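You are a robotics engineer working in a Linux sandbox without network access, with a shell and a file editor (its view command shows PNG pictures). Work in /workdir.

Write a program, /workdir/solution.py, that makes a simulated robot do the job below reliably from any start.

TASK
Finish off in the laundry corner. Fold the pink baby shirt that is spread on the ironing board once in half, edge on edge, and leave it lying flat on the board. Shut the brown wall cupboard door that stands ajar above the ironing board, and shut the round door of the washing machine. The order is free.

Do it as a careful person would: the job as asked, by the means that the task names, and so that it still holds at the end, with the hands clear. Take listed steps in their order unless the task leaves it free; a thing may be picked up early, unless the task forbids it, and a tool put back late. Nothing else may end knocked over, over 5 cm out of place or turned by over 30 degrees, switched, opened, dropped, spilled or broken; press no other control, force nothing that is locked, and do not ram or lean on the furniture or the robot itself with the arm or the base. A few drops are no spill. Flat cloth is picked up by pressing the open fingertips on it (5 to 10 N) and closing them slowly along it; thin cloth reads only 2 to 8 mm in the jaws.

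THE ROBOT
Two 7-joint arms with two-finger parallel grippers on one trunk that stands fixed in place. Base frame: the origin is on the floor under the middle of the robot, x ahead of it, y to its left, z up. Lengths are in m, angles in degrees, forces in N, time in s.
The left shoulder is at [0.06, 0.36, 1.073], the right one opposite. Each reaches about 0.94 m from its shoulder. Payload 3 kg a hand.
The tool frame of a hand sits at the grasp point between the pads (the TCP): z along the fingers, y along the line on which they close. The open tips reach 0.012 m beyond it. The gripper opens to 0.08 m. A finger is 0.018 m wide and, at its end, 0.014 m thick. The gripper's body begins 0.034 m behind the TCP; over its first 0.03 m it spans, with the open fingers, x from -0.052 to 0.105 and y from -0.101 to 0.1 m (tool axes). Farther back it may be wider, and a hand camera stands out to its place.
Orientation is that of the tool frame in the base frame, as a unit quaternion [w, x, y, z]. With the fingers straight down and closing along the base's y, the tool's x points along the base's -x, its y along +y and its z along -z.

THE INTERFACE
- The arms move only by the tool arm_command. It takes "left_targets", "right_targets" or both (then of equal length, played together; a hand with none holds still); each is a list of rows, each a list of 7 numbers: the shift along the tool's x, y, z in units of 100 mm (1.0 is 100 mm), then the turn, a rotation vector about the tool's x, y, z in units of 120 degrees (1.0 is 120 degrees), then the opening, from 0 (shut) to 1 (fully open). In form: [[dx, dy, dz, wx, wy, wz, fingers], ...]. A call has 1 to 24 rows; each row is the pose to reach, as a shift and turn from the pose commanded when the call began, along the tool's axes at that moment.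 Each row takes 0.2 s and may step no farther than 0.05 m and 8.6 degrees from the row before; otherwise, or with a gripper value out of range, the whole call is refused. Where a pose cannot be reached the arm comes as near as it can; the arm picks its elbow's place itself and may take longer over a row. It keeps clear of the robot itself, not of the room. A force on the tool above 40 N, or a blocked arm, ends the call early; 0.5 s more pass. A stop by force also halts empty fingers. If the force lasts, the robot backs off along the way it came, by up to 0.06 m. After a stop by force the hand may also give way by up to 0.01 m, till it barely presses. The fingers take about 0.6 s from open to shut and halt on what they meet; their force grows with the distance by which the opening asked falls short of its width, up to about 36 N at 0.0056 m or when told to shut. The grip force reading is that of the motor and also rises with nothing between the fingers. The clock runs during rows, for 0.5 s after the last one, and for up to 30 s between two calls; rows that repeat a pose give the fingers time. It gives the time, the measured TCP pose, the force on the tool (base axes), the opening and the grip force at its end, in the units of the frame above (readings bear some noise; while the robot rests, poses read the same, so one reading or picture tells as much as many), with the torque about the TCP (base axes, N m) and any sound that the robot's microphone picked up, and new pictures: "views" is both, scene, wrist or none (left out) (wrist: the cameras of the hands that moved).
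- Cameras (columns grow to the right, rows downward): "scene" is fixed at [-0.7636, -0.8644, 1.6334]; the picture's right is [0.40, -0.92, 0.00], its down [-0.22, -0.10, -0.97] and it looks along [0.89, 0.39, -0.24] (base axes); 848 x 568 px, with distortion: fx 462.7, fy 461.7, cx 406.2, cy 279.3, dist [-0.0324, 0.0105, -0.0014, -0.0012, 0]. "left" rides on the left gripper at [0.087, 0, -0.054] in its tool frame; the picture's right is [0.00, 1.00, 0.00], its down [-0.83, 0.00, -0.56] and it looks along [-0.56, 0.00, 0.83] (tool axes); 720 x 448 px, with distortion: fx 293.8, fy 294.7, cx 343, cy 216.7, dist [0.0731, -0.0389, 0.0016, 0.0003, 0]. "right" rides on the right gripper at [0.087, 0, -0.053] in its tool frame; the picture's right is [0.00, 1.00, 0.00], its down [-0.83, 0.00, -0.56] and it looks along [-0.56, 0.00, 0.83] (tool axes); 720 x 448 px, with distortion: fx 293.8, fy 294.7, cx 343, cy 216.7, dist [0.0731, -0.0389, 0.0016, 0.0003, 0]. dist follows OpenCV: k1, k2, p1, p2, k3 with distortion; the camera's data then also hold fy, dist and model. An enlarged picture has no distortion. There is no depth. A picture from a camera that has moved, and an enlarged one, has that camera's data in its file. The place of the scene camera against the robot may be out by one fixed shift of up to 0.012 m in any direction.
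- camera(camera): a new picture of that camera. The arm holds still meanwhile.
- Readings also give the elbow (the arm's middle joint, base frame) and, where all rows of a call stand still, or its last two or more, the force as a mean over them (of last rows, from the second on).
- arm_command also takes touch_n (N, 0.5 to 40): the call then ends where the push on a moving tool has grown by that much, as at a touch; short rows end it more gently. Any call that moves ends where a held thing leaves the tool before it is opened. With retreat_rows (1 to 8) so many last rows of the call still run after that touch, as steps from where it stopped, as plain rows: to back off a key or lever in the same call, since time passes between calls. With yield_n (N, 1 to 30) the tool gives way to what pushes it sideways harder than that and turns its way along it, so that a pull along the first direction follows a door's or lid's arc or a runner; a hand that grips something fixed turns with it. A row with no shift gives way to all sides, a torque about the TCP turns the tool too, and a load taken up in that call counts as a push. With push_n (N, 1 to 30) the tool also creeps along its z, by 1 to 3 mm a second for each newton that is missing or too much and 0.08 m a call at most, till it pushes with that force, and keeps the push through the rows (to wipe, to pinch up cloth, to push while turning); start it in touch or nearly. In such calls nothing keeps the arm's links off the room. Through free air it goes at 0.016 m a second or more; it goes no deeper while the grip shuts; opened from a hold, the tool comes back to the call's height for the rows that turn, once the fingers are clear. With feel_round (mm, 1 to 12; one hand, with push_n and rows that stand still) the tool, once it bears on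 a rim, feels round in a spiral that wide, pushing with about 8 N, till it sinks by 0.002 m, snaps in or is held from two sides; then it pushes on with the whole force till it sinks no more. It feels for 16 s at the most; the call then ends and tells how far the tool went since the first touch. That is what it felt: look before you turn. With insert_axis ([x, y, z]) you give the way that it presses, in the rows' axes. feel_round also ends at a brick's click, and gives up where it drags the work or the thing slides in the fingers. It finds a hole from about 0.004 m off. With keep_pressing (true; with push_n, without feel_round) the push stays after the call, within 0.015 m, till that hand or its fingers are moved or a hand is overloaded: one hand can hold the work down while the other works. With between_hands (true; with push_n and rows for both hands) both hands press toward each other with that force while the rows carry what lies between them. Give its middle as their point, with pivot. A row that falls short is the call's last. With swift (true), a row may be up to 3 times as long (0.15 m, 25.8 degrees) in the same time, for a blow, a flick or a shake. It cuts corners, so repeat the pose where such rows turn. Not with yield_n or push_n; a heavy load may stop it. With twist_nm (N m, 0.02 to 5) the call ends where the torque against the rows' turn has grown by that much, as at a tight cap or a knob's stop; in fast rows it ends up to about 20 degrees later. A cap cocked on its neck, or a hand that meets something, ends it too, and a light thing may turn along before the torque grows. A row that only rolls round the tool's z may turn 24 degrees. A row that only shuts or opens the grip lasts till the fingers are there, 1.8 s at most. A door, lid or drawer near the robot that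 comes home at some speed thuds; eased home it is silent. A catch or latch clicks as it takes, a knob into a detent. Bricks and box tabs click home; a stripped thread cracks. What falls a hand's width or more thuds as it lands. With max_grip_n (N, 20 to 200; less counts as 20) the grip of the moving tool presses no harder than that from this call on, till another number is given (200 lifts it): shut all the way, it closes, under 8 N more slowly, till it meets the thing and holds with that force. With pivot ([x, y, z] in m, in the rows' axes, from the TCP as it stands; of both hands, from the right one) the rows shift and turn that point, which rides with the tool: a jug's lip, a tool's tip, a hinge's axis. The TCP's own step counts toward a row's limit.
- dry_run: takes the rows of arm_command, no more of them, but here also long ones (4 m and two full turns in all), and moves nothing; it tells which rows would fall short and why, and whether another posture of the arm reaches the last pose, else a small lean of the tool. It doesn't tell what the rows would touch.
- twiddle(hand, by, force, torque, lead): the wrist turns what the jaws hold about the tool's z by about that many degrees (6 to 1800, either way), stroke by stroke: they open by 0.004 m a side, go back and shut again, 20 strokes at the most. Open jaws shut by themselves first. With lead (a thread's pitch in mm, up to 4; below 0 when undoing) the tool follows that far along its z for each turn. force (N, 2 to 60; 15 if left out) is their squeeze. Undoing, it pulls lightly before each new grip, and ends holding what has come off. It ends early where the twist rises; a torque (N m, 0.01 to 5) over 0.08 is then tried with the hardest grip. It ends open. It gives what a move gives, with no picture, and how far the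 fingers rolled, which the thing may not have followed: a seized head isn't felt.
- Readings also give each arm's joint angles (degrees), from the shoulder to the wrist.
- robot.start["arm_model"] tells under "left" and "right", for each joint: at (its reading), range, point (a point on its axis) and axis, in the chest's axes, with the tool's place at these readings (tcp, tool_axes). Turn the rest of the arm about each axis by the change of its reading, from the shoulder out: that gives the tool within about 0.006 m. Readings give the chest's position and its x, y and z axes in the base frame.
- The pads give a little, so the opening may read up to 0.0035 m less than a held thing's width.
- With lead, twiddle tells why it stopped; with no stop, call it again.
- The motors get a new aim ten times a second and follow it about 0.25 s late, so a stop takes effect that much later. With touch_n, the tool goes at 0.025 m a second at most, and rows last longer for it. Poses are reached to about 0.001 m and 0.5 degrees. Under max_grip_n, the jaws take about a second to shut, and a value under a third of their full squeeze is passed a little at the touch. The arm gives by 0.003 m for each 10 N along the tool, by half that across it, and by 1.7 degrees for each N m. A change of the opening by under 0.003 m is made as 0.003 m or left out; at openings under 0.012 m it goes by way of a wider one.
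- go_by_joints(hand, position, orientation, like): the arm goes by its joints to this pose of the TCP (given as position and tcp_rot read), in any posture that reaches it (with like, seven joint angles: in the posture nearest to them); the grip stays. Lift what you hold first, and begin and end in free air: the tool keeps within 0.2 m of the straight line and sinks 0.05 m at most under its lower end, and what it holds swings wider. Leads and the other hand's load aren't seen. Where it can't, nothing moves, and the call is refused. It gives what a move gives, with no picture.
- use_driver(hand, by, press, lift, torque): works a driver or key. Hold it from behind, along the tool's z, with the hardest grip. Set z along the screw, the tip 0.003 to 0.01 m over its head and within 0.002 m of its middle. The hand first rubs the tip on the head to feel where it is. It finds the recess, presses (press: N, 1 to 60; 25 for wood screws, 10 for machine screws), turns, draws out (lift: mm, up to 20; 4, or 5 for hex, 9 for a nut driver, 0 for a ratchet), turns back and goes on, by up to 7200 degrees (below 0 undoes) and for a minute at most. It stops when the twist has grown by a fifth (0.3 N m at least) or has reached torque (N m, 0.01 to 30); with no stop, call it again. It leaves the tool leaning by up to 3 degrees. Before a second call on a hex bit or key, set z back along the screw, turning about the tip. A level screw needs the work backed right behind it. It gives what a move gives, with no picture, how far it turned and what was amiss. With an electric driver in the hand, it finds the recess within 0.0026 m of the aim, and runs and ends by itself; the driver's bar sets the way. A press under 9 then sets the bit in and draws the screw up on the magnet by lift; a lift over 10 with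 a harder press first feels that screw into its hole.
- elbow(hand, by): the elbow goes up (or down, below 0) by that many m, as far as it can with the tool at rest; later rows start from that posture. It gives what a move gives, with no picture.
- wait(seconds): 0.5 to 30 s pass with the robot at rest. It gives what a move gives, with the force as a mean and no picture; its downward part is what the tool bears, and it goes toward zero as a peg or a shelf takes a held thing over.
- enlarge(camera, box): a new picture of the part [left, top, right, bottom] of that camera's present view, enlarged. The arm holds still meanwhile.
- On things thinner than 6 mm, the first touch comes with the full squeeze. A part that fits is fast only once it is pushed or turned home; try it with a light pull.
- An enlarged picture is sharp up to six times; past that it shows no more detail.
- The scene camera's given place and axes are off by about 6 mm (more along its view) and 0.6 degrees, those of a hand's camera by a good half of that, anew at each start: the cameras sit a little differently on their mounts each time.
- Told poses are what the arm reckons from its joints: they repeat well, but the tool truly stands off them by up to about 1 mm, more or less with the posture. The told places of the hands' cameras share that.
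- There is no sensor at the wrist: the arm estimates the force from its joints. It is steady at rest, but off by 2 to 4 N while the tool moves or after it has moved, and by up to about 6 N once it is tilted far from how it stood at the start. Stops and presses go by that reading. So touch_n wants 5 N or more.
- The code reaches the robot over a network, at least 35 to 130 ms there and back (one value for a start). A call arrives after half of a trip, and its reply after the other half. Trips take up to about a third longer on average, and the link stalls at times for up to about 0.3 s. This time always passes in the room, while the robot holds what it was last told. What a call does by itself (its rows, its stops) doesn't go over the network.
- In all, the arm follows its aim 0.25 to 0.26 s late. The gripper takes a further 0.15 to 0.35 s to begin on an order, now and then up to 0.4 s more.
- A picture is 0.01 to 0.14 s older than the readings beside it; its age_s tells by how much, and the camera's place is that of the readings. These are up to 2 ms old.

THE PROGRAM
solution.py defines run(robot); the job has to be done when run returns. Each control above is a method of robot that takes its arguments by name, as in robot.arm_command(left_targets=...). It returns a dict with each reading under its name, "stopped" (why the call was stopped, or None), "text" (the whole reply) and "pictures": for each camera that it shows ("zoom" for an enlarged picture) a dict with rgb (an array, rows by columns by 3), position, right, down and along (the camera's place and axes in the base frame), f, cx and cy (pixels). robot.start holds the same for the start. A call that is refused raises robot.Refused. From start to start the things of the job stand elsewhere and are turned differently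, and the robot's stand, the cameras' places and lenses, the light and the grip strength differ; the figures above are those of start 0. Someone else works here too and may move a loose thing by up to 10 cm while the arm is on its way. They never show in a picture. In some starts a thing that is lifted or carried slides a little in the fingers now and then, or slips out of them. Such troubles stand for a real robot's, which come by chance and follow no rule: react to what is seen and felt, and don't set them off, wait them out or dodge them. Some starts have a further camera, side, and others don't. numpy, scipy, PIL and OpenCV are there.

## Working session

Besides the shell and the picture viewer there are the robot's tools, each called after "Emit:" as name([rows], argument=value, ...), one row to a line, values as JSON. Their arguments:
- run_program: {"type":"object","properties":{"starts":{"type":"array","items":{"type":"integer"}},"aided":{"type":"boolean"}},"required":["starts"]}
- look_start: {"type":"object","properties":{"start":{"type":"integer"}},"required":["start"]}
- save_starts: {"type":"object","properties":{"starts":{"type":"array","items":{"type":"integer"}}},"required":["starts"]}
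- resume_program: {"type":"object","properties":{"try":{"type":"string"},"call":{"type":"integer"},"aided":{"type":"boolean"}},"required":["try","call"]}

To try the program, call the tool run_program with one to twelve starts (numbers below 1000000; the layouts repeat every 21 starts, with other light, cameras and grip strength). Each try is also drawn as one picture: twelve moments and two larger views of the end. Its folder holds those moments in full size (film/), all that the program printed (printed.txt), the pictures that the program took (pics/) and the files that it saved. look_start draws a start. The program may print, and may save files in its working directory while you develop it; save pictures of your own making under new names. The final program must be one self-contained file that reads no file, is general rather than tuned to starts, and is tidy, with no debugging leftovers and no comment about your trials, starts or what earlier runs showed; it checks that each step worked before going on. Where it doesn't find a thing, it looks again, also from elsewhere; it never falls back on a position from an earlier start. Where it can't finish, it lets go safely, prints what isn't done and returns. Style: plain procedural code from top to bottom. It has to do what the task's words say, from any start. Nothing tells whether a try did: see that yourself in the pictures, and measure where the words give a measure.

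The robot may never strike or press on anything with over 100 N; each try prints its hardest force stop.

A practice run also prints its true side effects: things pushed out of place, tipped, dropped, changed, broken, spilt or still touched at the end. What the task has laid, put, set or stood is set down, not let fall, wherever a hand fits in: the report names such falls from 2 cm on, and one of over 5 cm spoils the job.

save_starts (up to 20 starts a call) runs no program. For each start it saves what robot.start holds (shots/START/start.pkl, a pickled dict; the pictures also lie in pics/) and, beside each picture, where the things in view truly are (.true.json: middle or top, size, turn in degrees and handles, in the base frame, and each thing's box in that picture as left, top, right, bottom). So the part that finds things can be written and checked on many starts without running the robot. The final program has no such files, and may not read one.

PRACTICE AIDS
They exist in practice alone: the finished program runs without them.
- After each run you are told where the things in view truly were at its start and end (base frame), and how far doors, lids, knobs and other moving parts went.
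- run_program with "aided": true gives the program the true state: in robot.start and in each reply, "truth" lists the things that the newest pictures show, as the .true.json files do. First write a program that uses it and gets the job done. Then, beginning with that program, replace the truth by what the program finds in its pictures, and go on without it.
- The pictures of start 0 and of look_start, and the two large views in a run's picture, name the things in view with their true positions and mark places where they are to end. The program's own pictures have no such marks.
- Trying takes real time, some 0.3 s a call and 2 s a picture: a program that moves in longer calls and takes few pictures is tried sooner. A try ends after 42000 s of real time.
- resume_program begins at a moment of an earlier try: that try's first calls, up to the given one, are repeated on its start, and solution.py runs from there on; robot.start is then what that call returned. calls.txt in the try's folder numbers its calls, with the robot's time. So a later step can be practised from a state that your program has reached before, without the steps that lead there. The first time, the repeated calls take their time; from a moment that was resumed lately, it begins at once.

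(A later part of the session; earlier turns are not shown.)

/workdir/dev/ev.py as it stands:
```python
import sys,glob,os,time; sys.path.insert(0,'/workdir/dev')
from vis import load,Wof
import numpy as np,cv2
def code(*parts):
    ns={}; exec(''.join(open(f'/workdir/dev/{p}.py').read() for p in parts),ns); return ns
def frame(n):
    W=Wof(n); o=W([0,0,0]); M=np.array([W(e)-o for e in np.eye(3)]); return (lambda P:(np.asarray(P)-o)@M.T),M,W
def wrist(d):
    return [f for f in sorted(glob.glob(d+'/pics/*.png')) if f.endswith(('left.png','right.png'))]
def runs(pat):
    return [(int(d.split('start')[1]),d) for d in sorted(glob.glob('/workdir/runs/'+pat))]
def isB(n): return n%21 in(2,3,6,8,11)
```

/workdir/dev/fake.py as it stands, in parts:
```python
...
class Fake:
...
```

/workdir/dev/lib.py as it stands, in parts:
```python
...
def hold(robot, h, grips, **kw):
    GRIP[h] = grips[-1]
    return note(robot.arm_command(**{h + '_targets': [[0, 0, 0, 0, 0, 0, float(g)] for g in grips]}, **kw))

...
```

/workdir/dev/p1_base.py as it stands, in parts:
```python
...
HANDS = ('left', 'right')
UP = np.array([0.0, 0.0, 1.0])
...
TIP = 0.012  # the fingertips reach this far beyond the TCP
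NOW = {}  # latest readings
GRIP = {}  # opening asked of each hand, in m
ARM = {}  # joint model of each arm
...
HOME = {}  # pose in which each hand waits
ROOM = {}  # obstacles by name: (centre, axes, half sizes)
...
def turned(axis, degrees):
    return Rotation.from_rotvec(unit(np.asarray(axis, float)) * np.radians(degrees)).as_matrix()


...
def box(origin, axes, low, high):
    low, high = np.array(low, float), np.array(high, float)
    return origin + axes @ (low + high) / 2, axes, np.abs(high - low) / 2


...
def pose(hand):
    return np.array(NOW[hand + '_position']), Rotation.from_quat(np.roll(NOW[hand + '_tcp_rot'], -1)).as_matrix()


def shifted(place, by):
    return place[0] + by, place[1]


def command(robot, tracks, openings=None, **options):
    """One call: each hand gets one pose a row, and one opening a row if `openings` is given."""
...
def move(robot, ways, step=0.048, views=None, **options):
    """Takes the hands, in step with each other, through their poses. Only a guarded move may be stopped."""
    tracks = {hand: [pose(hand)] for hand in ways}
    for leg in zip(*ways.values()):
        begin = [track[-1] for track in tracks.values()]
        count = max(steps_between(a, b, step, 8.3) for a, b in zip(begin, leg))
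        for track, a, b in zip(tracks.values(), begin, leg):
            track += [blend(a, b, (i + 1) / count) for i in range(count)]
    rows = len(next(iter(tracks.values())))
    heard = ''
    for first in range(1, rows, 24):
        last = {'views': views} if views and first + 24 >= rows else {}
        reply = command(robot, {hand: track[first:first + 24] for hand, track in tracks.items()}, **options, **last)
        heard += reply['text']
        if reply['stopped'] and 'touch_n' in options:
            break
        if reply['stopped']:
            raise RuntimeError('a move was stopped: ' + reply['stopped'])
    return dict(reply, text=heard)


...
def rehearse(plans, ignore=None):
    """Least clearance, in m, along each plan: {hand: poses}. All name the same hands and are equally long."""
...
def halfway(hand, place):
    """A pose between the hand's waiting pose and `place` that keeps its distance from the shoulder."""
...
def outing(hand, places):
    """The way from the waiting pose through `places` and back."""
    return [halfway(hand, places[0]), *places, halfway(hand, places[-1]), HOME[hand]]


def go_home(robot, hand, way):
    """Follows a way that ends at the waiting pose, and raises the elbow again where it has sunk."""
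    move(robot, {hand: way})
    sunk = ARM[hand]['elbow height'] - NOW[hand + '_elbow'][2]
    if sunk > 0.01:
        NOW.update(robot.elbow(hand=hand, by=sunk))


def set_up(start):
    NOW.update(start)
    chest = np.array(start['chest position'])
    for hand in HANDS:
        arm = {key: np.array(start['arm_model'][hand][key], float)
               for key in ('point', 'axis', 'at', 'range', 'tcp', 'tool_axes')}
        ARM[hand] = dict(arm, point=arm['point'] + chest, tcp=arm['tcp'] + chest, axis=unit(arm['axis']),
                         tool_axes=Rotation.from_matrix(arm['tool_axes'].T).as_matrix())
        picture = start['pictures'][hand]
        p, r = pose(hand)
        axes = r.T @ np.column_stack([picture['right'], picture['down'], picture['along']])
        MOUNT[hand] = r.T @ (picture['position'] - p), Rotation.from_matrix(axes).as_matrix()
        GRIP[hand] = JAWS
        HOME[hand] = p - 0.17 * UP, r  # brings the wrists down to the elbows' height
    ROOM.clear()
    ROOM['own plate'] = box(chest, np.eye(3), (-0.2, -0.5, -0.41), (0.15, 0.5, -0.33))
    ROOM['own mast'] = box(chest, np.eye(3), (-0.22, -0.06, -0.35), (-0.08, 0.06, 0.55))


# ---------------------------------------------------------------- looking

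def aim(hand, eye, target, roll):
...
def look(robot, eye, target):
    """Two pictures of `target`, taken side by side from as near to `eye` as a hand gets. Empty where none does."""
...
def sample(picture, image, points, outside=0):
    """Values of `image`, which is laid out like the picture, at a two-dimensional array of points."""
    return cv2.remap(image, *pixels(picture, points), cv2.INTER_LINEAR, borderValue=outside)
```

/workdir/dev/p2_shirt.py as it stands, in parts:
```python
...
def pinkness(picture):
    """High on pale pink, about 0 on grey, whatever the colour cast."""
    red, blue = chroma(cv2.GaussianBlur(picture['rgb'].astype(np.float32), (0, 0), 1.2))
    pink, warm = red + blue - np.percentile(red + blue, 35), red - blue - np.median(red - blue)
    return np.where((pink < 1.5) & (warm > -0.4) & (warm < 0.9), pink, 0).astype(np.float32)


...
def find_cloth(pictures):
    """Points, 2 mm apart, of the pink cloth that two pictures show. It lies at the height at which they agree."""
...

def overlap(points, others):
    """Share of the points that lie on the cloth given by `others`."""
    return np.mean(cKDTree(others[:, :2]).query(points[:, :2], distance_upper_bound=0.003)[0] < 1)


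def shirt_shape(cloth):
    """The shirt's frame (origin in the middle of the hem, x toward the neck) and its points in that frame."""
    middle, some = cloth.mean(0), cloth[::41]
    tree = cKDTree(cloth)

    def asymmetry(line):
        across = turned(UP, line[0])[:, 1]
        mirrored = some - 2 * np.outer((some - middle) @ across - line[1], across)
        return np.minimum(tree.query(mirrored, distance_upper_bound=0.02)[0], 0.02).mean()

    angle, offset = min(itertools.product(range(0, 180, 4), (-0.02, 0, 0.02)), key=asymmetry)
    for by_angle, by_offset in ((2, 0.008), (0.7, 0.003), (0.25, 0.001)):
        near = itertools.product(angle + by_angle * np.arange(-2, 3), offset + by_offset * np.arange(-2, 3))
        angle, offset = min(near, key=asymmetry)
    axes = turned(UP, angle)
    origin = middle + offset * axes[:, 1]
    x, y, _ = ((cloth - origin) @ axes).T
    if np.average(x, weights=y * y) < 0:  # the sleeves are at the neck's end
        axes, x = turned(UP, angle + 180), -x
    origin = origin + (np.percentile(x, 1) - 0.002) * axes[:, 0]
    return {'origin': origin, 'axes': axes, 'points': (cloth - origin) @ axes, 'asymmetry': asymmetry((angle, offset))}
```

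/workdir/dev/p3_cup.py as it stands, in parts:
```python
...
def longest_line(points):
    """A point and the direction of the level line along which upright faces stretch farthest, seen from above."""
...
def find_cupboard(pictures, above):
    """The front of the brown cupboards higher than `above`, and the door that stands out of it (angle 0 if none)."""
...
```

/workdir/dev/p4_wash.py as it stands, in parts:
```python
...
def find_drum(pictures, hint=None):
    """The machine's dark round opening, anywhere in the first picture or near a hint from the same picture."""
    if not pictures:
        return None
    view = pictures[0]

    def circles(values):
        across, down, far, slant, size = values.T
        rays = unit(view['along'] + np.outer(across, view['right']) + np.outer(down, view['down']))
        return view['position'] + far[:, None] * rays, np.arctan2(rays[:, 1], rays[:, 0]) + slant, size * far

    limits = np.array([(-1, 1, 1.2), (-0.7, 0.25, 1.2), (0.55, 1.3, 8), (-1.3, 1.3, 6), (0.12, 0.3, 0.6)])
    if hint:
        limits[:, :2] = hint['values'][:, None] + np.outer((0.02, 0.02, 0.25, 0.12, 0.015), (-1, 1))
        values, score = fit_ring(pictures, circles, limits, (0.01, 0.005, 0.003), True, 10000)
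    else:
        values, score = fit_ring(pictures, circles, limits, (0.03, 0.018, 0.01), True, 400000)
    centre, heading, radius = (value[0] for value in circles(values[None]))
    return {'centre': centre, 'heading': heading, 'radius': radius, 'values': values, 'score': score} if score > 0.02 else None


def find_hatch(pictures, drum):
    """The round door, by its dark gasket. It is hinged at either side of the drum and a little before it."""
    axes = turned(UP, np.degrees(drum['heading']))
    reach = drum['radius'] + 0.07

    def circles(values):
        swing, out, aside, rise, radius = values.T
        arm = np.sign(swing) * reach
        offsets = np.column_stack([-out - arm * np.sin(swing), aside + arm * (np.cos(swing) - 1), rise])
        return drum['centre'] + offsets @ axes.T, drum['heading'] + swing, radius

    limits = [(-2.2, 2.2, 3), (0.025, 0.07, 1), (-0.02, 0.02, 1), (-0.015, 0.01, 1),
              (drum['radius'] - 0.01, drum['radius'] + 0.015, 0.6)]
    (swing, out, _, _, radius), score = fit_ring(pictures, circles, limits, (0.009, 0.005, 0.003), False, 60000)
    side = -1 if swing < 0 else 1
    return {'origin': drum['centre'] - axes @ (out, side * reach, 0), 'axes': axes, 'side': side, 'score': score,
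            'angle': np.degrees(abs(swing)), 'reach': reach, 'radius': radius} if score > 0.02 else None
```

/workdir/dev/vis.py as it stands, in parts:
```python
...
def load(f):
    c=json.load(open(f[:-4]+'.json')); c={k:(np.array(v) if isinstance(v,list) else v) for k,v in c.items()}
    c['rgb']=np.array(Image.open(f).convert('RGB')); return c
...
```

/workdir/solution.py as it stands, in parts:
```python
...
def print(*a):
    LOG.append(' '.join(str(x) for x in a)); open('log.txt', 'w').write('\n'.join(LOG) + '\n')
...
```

```bash
cd /workdir/dev; python3 - <<'E'
s=open('p4_wash.py').read()
s=s.replace("""    return {'centre': centre, 'heading': heading, 'radius': radius, 'values': values, 'score': score} if score > 0.02 else None""",
"""    return {'centre': centre, 'heading': heading, 'radius': radius, 'values': values} if score > 0.62 else None""")
s=s.replace("""'side': side, 'score': score,
            'angle': np.degrees(abs(swing)), 'reach': reach, 'radius': radius} if score > 0.02 else None""","""'side': side,
            'angle': np.degrees(abs(swing)), 'reach': reach, 'radius': radius} if score > 0.62 else None""")
s=s.replace("""    axes = turned(UP, np.degrees(drum['heading']))
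    reach""","""    if not pictures:
        return None
    axes = turned(UP, np.degrees(drum['heading']))
    reach""")
open('p4_wash.py','w').write(s)

s=open('p3_cup.py').read()
a=s.index("    proud = ")
s=s[:a]+'''    proud = points[(points - middle) @ axes[:, 0] < -0.025]
    if len(proud) < 3000:
        return cupboard
    spot, normal, door = longest_line(proud)
    along = np.cross(UP, normal)
    along *= -np.sign(along @ axes[:, 0])
    side = np.sign(along @ axes[:, 1])
    angle = np.degrees(np.arccos(side * along @ axes[:, 1]))
    if angle < 4:
        return None
    hinge = spot - along * ((spot - middle) @ axes[:, 0]) / (along @ axes[:, 0])
    hinge[2] = np.percentile(door[:, 2], 1)
    width = np.percentile((door - hinge) @ along, 99)
    return dict(cupboard, origin=hinge, side=side, angle=angle, width=width) if 0.25 < width < 0.7 else None

'''
open('p3_cup.py','w').write(s)

s=open('p1_base.py').read()
s=s.replace('''    rows = len(next(iter(tracks.values())))
''','''    if views:  # the arm has to be at rest for a picture to match its pose
        tracks = {hand: track + track[-1:] * 3 for hand, track in tracks.items()}
    rows = len(next(iter(tracks.values())))
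''')
s=s.replace('''    ROOM['own mast'] = box(chest, np.eye(3), (-0.22, -0.06, -0.35), (-0.08, 0.06, 0.55))
''','''    ROOM['own mast'] = box(chest, np.eye(3), (-0.22, -0.06, -0.35), (-0.08, 0.06, 0.55))
    # Until it is found, the furniture may be anywhere below the hands or above the elbows.
    ROOM['board'] = box(chest, np.eye(3), (0.2, -2, -1), (2, 2, -0.1))
    ROOM['cupboard'] = box(chest, np.eye(3), (0.2, -2, 0.43), (2, 2, 1.5))
''')
s=s.replace("    ROOM.clear()\n","")
open('p1_base.py','w').write(s)
s=open('p2_shirt.py').read()
a=s.index('def overlap'); b=s.index('def shirt_shape')
s=s[:a]+s[b:]
open('p2_shirt.py','w').write(s)
E
cat > p5_doors.py <<'E'

# ---------------------------------------------------------------- shutting the doors

def swung(door, angle):
    """Axes of a door that is open by `angle`: x into it, y to its left, z up."""
    return door['axes'] @ turned(UP, door['side'] * angle)


def push_shut(robot, door, spot, tools, follow, asides):
    """Pushes a door home with the shut fingertips at `spot` of its frame. Tells whether its catch clicked.

    `tools` are orientations to choose from; they turn by the share `follow` of the door's angle.
    `asides` are places to come from, seen from the start of the push.
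    """
    def touching(tool, angle, off=0.0):
        r = swung(door, follow * angle) @ tool
        return door['origin'] + swung(door, angle) @ (spot - (off, 0, 0)) - TIP * r[:, 2], r

    options = []
    for hand in HANDS:
        ways = []
        for tool, aside in itertools.product(tools, asides):
            before = touching(tool, door['angle'], 0.05)
            far = shifted(before, door['axes'] @ aside)
            arc = [touching(tool, angle) for angle in np.linspace(door['angle'], 0, 4)]
            ways.append(outing(hand, [far, before, *arc, touching(tool, 0, 0.06), far]))
        room = np.minimum(rehearse([{hand: way[:3]} for way in ways]), rehearse([{hand: way} for way in ways], 'door'))
        options.append((room.max(), hand, ways[room.argmax()], tools[room.argmax() // len(asides)]))
    room, hand, way, tool = max(options, key=lambda option: option[0])
    DBG('push', hand, room, door['angle'], door['origin'])
    if room < 0.01:
        raise RuntimeError('no arm gets at the door')

    GRIP[hand] = 0
    move(robot, {hand: way[:3]})
    arc = [touching(tool, angle) for angle in np.arange(door['angle'], 0, -4)]
    arc += [touching(tool, 0), touching(tool, 0, -0.03)]
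    inward = door['axes'][:, 0]
    early = [place for place in arc if (arc[-2][0] - place[0]) @ inward > 0.035]
    clicked = bool(early) and 'click' in move(robot, {hand: early}, 0.005, touch_n=10)['text']
    for force in (7, 15, 24, 34):  # slowly, and no harder than the catch needs
        rest = [place for place in arc if (place[0] - pose(hand)[0]) @ inward > 0.002]
        DBG('pushing', force, clicked, (arc[-2][0] - pose(hand)[0]) @ inward, NOW[hand + '_ft_force'])
        if clicked or not rest:
            break
        clicked = 'click' in move(robot, {hand: rest}, 0.0015, touch_n=force)['text']
    move(robot, {hand: way[-4:-3]}, 0.02)
    go_home(robot, hand, way[-3:])
    return clicked


def shut_cupboard(robot, shirt):
    """The cupboard hangs above the shirt. It is looked at from in front of the board, anew after each push."""
    origin, axes = shirt['origin'], shirt['axes']
    tools = [turned((0, 1, 0), -pitch) @ POINTING @ turned(UP, roll) for pitch in (0, 15) for roll in (0, -20, 20, -45, 45)]
    pushed = False
    for aside in (0, 0, 0.3, -0.3, 0):
        pictures = look(robot, origin + axes @ (-0.37, aside, 0.44), origin + axes @ (0.08, 0, 0.8))
        door = find_cupboard(pictures, origin[2] + 0.35)
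        DBG('cupboard', door)
        if door is None:
            continue
        ROOM['cupboard'] = box(door['origin'], door['axes'], (-0.04, -1.5, 0), (0.5, 1.5, 1))
        if door['angle'] == 0:
            if pushed:
                ROOM.pop('door')
                return True
            continue
        free_edge = door['side'] * door['width']
        ROOM['door'] = box(door['origin'], swung(door, door['angle']), (-0.04, 0, 0), (0.02, free_edge, 1))
        asides = [(-0.05, y, -0.1) for y in (-0.1, 0, 0.1)] + [(0, y, -0.2) for y in (-0.15, 0.15)]
        push_shut(robot, door, np.array([0, 0.68 * free_edge, 0.04]), tools, 1, asides)  # on the bottom rail
        pushed = True
    return False


def search_drum(robot, first_looks):
    """Looks for the machine in the first pictures, then out from beside each shoulder and ahead."""
    for pictures in first_looks:
        drum = find_drum(pictures)
        if drum:
            return drum, pictures
    for eye, target in (((0, 0.8), (0.45, 0.9)), ((0, -0.8), (0.45, -0.9)), ((0.35, 0), (0.9, 0)),
                        ((0.3, 0.6), (0.2, 1.2)), ((0.3, -0.6), (0.2, -1.2))):
        pictures = look(robot, np.array([*eye, 1.15]), np.array([*target, 0.45]))
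        drum = find_drum(pictures)
        if drum:
            return drum, pictures
    raise RuntimeError('the washing machine is not in sight')


def note_washer(drum):
    axes = turned(UP, np.degrees(drum['heading']))
    ROOM['washer'] = box(drum['centre'], axes, (-0.04, -0.3, -1), (0.6, 0.3, 0.55))
    ROOM['door'] = box(drum['centre'], axes, (-0.55, -0.5, -1), (0, 0.5, 0.25))  # wherever it may stand


def look_at_drum(robot, drum, slant):
    ahead = turned(UP, np.degrees(drum['heading']) + slant)[:, 0]
    return look(robot, drum['centre'] - 0.55 * ahead + 0.45 * UP, drum['centre'] - 0.1 * ahead)


def shut_washer(robot, first_looks):
    """From one side the drum shows, from the other the door's face. The door is pushed high on its rim."""
    hint, pictures = search_drum(robot, first_looks)
    note_washer(hint)
    pictures = pictures + look_at_drum(robot, hint, 22) + look_at_drum(robot, hint, -22)
    drum = find_drum(pictures, hint)
    DBG('drum', hint['centre'], drum)
    if drum is None:
        return False
    tools = [turned((1, 0, 0), lean) @ turned((0, 1, 0), pitch) @ POINTING for pitch in (35, 45) for lean in (0, -25, 25)]
    clicked = False
    for slant in (0, -30, 30, 0):
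        note_washer(drum)
        door = find_hatch(pictures, drum)
        DBG('hatch', door)
        if door and door['angle'] < 6 and clicked:
            ROOM['door'] = box(door['origin'], door['axes'], (-0.05, 0, -0.23), (0.05, 2 * door['side'] * door['reach'], 0.23))
            return True
        if door:
            ROOM['door'] = box(door['origin'], swung(door, door['angle']), (-0.02, 0, -0.23),
                               (0.06, 2 * door['side'] * door['reach'], 0.23))
            rim = (door['radius'] + 0.021) * np.sqrt(0.5)
            spot = np.array([-0.006, door['side'] * (door['reach'] + rim), rim])
            clicked = push_shut(robot, door, spot, tools, 0.3, [(0, 0, 0.25), (-0.05, 0, 0.15), (-0.05, 0, 0.3)])
        pictures = look_at_drum(robot, drum, slant)
    return False

E
cat > p6_fold.py <<'E'

# ---------------------------------------------------------------- folding the shirt

GAP = 0.034  # opening with which the fingertips are set on the cloth
DEPTH = 0.022  # the inner fingertip stands this far inside the edge
HOVER = 0.065  # height from which a hand checks its place


def note_board(shirt):
    origin, axes = shirt['origin'], shirt['axes']
    ROOM['board'] = box(origin, axes, (-0.06, -0.75, -1), (1, 0.75, 0))
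    ROOM['wall'] = box(origin, axes, (shirt['points'][:, 0].max() + 0.1, -2, -1), (2, 2, 2))


def view_cloth(robot, shirt, aside=0.0):
    """The cloth's points, seen from above the hem."""
    origin, axes = shirt['origin'], shirt['axes']
    return find_cloth(look(robot, origin + axes @ (-0.04, aside, 0.34), origin + axes @ (0.15, aside / 2, 0)))


def edge_spots(shirt, side):
    """The middle of the cuff and the hem's corner on one side, as places of the edge in the shirt's frame."""
    x, y = shirt['points'][:, 0], side * shirt['points'][:, 1]
    cuff = x[y > np.percentile(y, 99)].mean() + 0.005
    return {name: np.array([at, side * np.percentile(y[np.abs(x - at) < 0.006], 99.5), 0])
            for name, at in (('cuff', cuff), ('hem', 0.017))}


def leaning(shirt, forward, sideways=0.0):
    """Fingers down and closing across the shirt, leaning toward its neck and to its left by these angles."""
    return shirt['axes'] @ turned((1, 0, 0), sideways) @ turned((0, 1, 0), 90 - forward) @ POINTING


def pinch_pose(shirt, spot, forward):
    """Pose of a hand whose shut tips stand on the cloth just inside `spot`; it leans forward by that angle."""
    r = leaning(shirt, forward)
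    lowest = r @ (0.009 if forward > 3 else 0, 0, TIP)
    return shirt['origin'] + shirt['axes'] @ (spot - (0, np.sign(spot[1]) * DEPTH, 0)) - lowest, r


def fold_stages(shirt, fold, cuff, hem):
    """Poses of the cuff's and the hem's hand, which hold the cloth at the points `cuff` and `hem`, stage by stage.

    Each goes up to a peak over the middle line and down again, so the cloth hangs straight and the lower half
    isn't pulled. Where the arms need room for that, they first slide the shirt toward the side that they hold.
    """
    outward = fold['side'] * shirt['axes'][:, 1]
    long, short = ((point - shirt['origin']) @ outward for point in (cuff, hem))

    def place(point, reach, at, forward, sideways):
        p = point + (at + fold['slide'] - reach) * outward + (0.004 + reach - abs(at)) * UP
        if at == -reach:  # the tuck between the fingers takes up some cloth
            p = p - 0.008 * outward + 0.005 * UP
        return p, leaning(shirt, forward, fold['side'] * sideways)

    lean = fold['lean']
    hem_down = place(hem, short, -short, 25, -10)
    cuff_over, cuff_down = place(cuff, long, -short, lean, 28), place(cuff, long, -long, lean, 28)
    hem_clear = shirt['origin'] + shirt['axes'] @ (-0.13, fold['side'] * 0.27, 0.15), leaning(shirt, 25)
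    return {'slid': (place(cuff, long, long, lean, 0), place(hem, short, short, 25, 0)),
            'sleeve up': (place(cuff, long, short, lean, 15), place(hem, short, short, 25, 0)),
            'peak': (place(cuff, long, 0, lean - 5, 20), place(hem, short, 0, 22, -10)),
            'hem down': (cuff_over, hem_down),
            'hem free': (cuff_over, shifted(hem_down, 0.05 * UP)),
            'hem clear': (cuff_over, hem_clear),
            'cuff down': (cuff_down, hem_clear),
            'cuff free': (shifted(cuff_down, 0.05 * UP), hem_clear)}


def plan_fold(shirt):
    """Chooses the side to fold over, the hand for the cuff, its lean, and how far the shirt is slid first."""
    folds, plans = [], []
    for side, hands, lean, slide in itertools.product((1, -1), (HANDS, HANDS[::-1]), (0, 10), (0, 0.07, 0.1, 0.14)):
        fold = {'side': side, 'hands': hands, 'lean': lean, 'slide': slide}
        spots = edge_spots(shirt, side)
        cuff, hem = pinch_pose(shirt, spots['cuff'], lean), pinch_pose(shirt, spots['hem'], 25)
        stages = fold_stages(shirt, fold, cuff[0], hem[0])
        waiting = stages['hem clear'][1]
        holding = cuff if slide else stages['sleeve up'][0]  # with no sliding, the sleeve is up before the hem is taken
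        pairs = [(shifted(cuff, HOVER * UP), waiting), (cuff, waiting), (holding, waiting),
                 (holding, shifted(hem, HOVER * UP)), (holding, hem), stages['slid'] if slide else (holding, hem),
                 *list(stages.values())[1:], [HOME[hand] for hand in hands]]
        folds.append(dict(fold, spots=spots, first=pairs[0]))
        plans.append(dict(zip(hands, zip(*pairs))))
    room = rehearse(plans)
    best = np.argmax([min(gap, 0.04) - 0.05 * fold['slide'] for gap, fold in zip(room, folds)])
    DBG('folds', [(f['side'], f['hands'][0], f['lean'], f['slide'], round(float(g), 3)) for f, g in zip(folds, room) if g > -0.02], best)
    if room[best] < -0.01:
        raise RuntimeError('the arms find no way to fold the shirt')
    return folds[best]


def spot_seen(picture, shirt, spot):
    """`spot` of the shirt's outline as a close picture shows it, or None if the outline isn't there any more."""
    span = np.arange(-0.06, 0.061, 0.002)
    grid = spot + np.dstack([*np.meshgrid(span, span, indexing='ij'), np.zeros((len(span), len(span)))])
    expected = (cKDTree(shirt['points']).query(grid)[0] < 0.0015).astype(np.float32)
    seen = sample(picture, pinkness(picture), shirt['origin'] + grid[10:-10, 10:-10] @ shirt['axes'].T)
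    _, likeness, _, (column, row) = cv2.minMaxLoc(cv2.matchTemplate(expected, seen, cv2.TM_CCOEFF_NORMED))
    shift = 0.002 * np.array([10 - row, 10 - column, 0])
    DBG('spot', spot, shift, likeness)
    return spot + shift if likeness > 0.7 and np.abs(shift).max() < 0.015 else None


def holds(hand):
    return NOW[hand + '_gripper_width'] > 0.001


def pinch(robot, hand, shirt, spot, forward):
    """Sets the open tips astride the edge, presses, and sweeps the outer one shut while the inner one stays."""
    outward = np.sign(spot[1]) * shirt['axes'][:, 1]
    for deeper in (0, 0.004, 0.008):
        GRIP[hand] = GAP
        above = shifted(pinch_pose(shirt, spot, forward), GAP / 2 * outward + HOVER * UP)
        spot = spot_seen(move(robot, {hand: [above]}, views='wrist')['pictures'][hand], shirt, spot)
        if spot is None:
            raise RuntimeError('the shirt is no longer where it was seen')
        down = shifted(pinch_pose(shirt, spot, forward), (GAP / 2 - deeper) * outward)
        move(robot, {hand: [shifted(down, 0.02 * UP)]})
        if not move(robot, {hand: [shifted(down, -0.02 * UP)]}, 0.004, touch_n=5)['stopped']:
            raise RuntimeError('the fingertips did not meet the board')
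        shares = np.r_[0, np.linspace(0, 1, 9), 1]
        command(robot, {hand: [shifted(pose(hand), -share * GAP / 2 * outward) for share in shares]},
                (1 - shares) * GAP, push_n=7)
        DBG('pinch', hand, pose(hand)[0], NOW[hand + '_gripper_width'], NOW[hand + '_grasp_force'])
        if holds(hand):
            return pose(hand)[0]
        let_go(robot, hand)
    raise RuntimeError('the fingers get no hold of the cloth')


def let_go(robot, hand):
    """Opens a little and rises straight up, so that the cloth stays where it is."""
    track = [shifted(pose(hand), height * UP) for height in (0, 0, 0, 0, 0.01, 0.025, 0.05)]
    command(robot, {hand: track}, [0.012] + [0.024] * 6)


def is_folded(cloth, shirt):
    """Whether the cloth now has the outline of half the shirt."""
    points = (cloth - shirt['origin']) @ shirt['axes']
    length, width = (np.ptp(np.percentile(p[:, :2], (0.5, 99.5), axis=0), axis=0) for p in (points, shirt['points']))
    DBG('result', len(points) / len(shirt['points']), length, width)
    return 0.44 < len(points) / len(shirt['points']) < 0.6 and np.abs(length - width * (1, 0.5)).max() < 0.03


def fold_shirt(robot, shirt):
    """Lays one side of the shirt on the other, one hand at the cuff and one at the hem's corner."""
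    for aside in (0, 0.1, -0.1):
        cloth = view_cloth(robot, shirt, aside)
        seen = None if cloth is None else shirt_shape(cloth)
        DBG('shirt', seen and (seen['origin'], seen['asymmetry'], len(cloth)))
        if seen and seen['asymmetry'] < 0.002:
            break
    else:
        raise RuntimeError('no spread shirt is in sight')
    shirt.update(seen)
    note_board(shirt)
    fold = plan_fold(shirt)
    cuff_hand, hem_hand = fold['hands']

    def carry(*names):
        for name in names:
            move(robot, {hand: [place] for hand, place in zip(fold['hands'], stages[name])}, 0.02)
            DBG(name, [NOW[hand + '_gripper_width'] for hand in fold['hands']])

    GRIP[cuff_hand] = GRIP[hem_hand] = GAP
    move(robot, {hand: [place] for hand, place in zip(fold['hands'], fold['first'])})
    cuff = pinch(robot, cuff_hand, shirt, fold['spots']['cuff'], fold['lean'])
    if not fold['slide']:
        stages = fold_stages(shirt, fold, cuff, pinch_pose(shirt, fold['spots']['hem'], 25)[0])
        move(robot, {cuff_hand: [stages['sleeve up'][0]]}, 0.02)
    hem = pinch(robot, hem_hand, shirt, fold['spots']['hem'], 25)
    stages = fold_stages(shirt, fold, cuff, hem)
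    if fold['slide']:
        move(robot, {hand: [shifted(pose(hand), 0.006 * UP)] for hand in HANDS})
        carry('slid', 'sleeve up')
    carry('peak', 'hem down')
    let_go(robot, hem_hand)
    move(robot, {hem_hand: [stages['hem clear'][1]]})
    carry('cuff down')
    let_go(robot, cuff_hand)
    move(robot, {hand: [HOME[hand]] for hand in HANDS})
    for aside in (0, -0.1 * fold['side']):
        cloth = view_cloth(robot, shirt, aside)
        if cloth is not None and is_folded(cloth, shirt):
            return True
    return False


# ---------------------------------------------------------------- the job

def survey(robot):
    """Lowers the hands to where they wait. Each camera's pictures from before and after make a pair."""
    pictures = move(robot, {hand: [HOME[hand]] for hand in HANDS}, views='wrist')['pictures']
    for hand in HANDS:
        ARM[hand]['elbow height'] = NOW[hand + '_elbow'][2]
    return [[pictures[hand], robot.start['pictures'][hand]] for hand in HANDS]


def search_shirt(robot, first_looks):
    """The shirt, from the first pictures or else from looks ahead and to both sides."""
    later_looks = (look(robot, np.array([0.35, 0.7 * y, 1.2]), np.array([0.6, y, 0.85])) for y in (0, 0.5, -0.5))
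    for pictures in itertools.chain(first_looks, later_looks):
        cloth = find_cloth(pictures)
        shirt = None if cloth is None else shirt_shape(cloth)
        if shirt and shirt['asymmetry'] < 0.003 and np.ptp(shirt['points'][:, 1]) > 1.3 * np.ptp(shirt['points'][:, 0]):
            return shirt
    return None


def withdraw(robot):
    """Lets go, draws the hands back from their work and takes them to where they wait, if the way is free."""
    for hand in HANDS:
        if np.linalg.norm(pose(hand)[0] - HOME[hand][0]) > 0.02:
            GRIP[hand] = max(GRIP[hand], 0.024)
            move(robot, {hand: [pose(hand)] * 3 + [shifted(pose(hand), -0.06 * pose(hand)[1][:, 2])]}, touch_n=20)
    for hand in HANDS + HANDS[:1]:
        if np.linalg.norm(pose(hand)[0] - HOME[hand][0]) > 0.02:
            vias = [shifted(pose(hand), np.array(by)) for by in itertools.product((0, -0.15), (0, -0.15, 0.15), (0, -0.15, 0.15, 0.3))]
            plans = [{hand: [via, halfway(hand, via), HOME[hand]]} for via in vias]
            room = rehearse(plans)
            if room.max() > 0:
                go_home(robot, hand, plans[room.argmax()][hand])


def attempt(robot, step, known, left_undone):
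    """Runs a step of the job, again where something got in its way, and says so if it stays undone."""
    for _ in range(3):
        try:
            if step(robot, known):
                return
            break
        except (RuntimeError, robot.Refused) as trouble:
            print('Trouble:', trouble)
        try:
            withdraw(robot)
        except (RuntimeError, robot.Refused) as trouble:
            print('Trouble on the way back:', trouble)
            break
    print('Not done:', left_undone)


def run(robot):
    set_up(robot.start)
    try:
        first_looks = survey(robot)
        shirt = search_shirt(robot, first_looks)
    except (RuntimeError, robot.Refused) as trouble:
        print('Nothing is done:', trouble)
        return
    if shirt:
        note_board(shirt)
        ROOM['cupboard'] = box(shirt['origin'], shirt['axes'], (-0.12, -0.7, 0.62), (1, 0.7, 2))  # with room for its door
        attempt(robot, shut_cupboard, shirt, 'shutting the cupboard door')
    attempt(robot, shut_washer, first_looks, 'shutting the washing machine')
    if shirt:
        attempt(robot, fold_shirt, shirt, 'folding the shirt')
    else:
        print('Not done: the shirt and the cupboard above it, as the shirt was not found')
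E
cat > dbg.py <<'E'


LOG = []
def DBG(*a):
    with np.printoptions(precision=3, suppress=True):
        def f(x):
            if isinstance(x, dict): return '{' + ' '.join(f'{k}={f(v)}' for k, v in x.items() if k not in ('axes', 'values')) + '}'
            if isinstance(x, tuple): return '(' + ' '.join(f(v) for v in x) + ')'
            return f'{x:.4g}' if isinstance(x, float) else str(x)
        LOG.append(f"[{NOW['time']:.0f}] " + ' '.join(f(x) for x in a))
    open('log.txt', 'w').write('\n'.join(LOG) + '\n')
E
sed -i "s/^JAWS = 0.08 .*/POINTING = np.array([[0.0, 0.0, 1.0], [0.0, 1.0, 0.0], [-1.0, 0.0, 0.0]])  # fingers along x, camera below them\n&/" p1_base.py
cat > build.sh <<'E'
cd /workdir/dev; cat p1_base.py p2_shirt.py p3_cup.py p4_wash.py p5_doors.py p6_fold.py > /tmp/all.py
if [ "$1" = final ]; then grep -v '^ *DBG(' /tmp/all.py > ../solution.py; else cat /tmp/all.py dbg.py > ../solution.py; fi
E
sh build.sh
cat > t3.py <<'E'
# planner test with true geometry in place of perception
import sys,time; sys.path.insert(0,'/workdir/dev')
from fake import *
from ev import frame,load,wrist
for n in map(int,sys.argv[1:]):
    ns={}; exec(open('/workdir/solution.py').read(),ns); f=Fake(n,ns); B,M,W=frame(n); Q=M.T; st={'c':0,'h':0,'f':0}
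    d='/workdir/runs/006_start21'; B21=frame(21)[0]; cl=ns['find_cloth']([load(x) for x in wrist(d)[4:6]]); cl=np.array([W(p) for p in B21(cl)])
    ns['find_cloth']=lambda p: cl if p else None
    def cup(p,a):
        st['c']+=1; print('   eye',p and np.round(B(p[0]['position']),2)); return dict(origin=W([.646,.471,1.512]),axes=Q,angle=25. if st['c']==1 else 0,side=-1,width=.39)
    def drum(p,hint=None):
        if not hint and n%21 in(2,3,6,8,11) and abs(p[0]['position'][1])<.5: return None
        print('   eyes',[np.round(B(x['position']),2).tolist() for x in p[::2]]); return dict(centre=W([.427,1.038,.443]),heading=np.arctan2(Q[1,0],Q[0,0]),radius=.169)
    def hatch(p,dr):
        st['h']+=1; return dict(origin=W([.381,1.277,.443]),axes=Q,angle=30. if st['h']==1 else 0,side=-1,reach=.239,radius=.172)
    ns.update(find_cupboard=cup,find_drum=drum,find_hatch=hatch,spot_seen=lambda p,s,spot:spot,is_folded=lambda *a:True)
    f.r['text']='click'; t=time.time(); ns['run'](f)
    print('==',n,'sim',round(f.t,1),'cpu',round(time.time()-t,1),'arm gap',round(f.worst,3),f.where)
    for l in ns['LOG']:
        if 'push ' in l or 'folds' in l: print('   ',l[:900])
E
cd /tmp/w; python3 /workdir/dev/t3.py 0 2
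```

```text
   eye [0.21 0.38 1.4 ]
   eye [0.21 0.38 1.4 ]
   eyes [[0.09, 0.9, 1.19]]
   eyes [[0.09, 0.9, 1.19], [-0.0, 0.87, 0.89], [-0.1, 1.21, 0.89]]
== 0 sim 123.5 cpu 8.4 arm gap 0.006 (108.6, 5, 7, (np.int64(15), np.int64(5)))
    [11] push right 0.034 25 [ 0.578 -0.336  1.512]
    [49] push left 0.0585 30 [0.96  0.421 0.443]
    [78] folds [(1, 'right', 0, 0.1, -0.018), (1, 'right', 0, 0.14, 0.006), (1, 'right', 10, 0.1, -0.016), (1, 'right', 10, 0.14, 0.007)] 15
   eye [0.25 0.17 1.4 ]
   eye [0.25 0.17 1.4 ]
   eyes [[0.01, 0.77, 1.15]]
   eyes [[0.01, 0.77, 1.15], [-0.07, 0.8, 0.89], [-0.1, 1.11, 0.96]]
== 2 sim 144.3 cpu 11.3 arm gap 0.051 (110.1, 4, 11, (np.int64(12), np.int64(23)))
    [10] push left 0.034 25 [0.646 0.471 1.512]
    [63] push left 0.01161 30 [0.381 1.277 0.443]
    [102] folds [(-1, 'left', 0, 0, 0.043), (-1, 'left', 10, 0, 0.043)] 16
```

```bash
cd /workdir; ls; ls dev; wc -l dev/p*.py
```

```text
dev
mont.py
pics
runs
shots
solution.py
start0
tab.py
view
build.sh
c1.py
c2.py
c3.py
c4.py
c5.py
c6.py
c7.py
c8.py
d_data.py
dbg.py
e1.py
e2.py
e3.py
ev.py
fake.py
kin.py
lib.py
p1_base.py
p2_shirt.py
p3_cup.py
p4_wash.py
p5_doors.py
p6_fold.py
plan.py
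plan1.py
reach.py
t1.py
t2.py
t3.py
vis.py
  282 dev/p1_base.py
   82 dev/p2_shirt.py
   69 dev/p3_cup.py
   87 dev/p4_wash.py
  129 dev/p5_doors.py
  259 dev/p6_fold.py
   92 dev/plan.py
   43 dev/plan1.py
 1043 total
```

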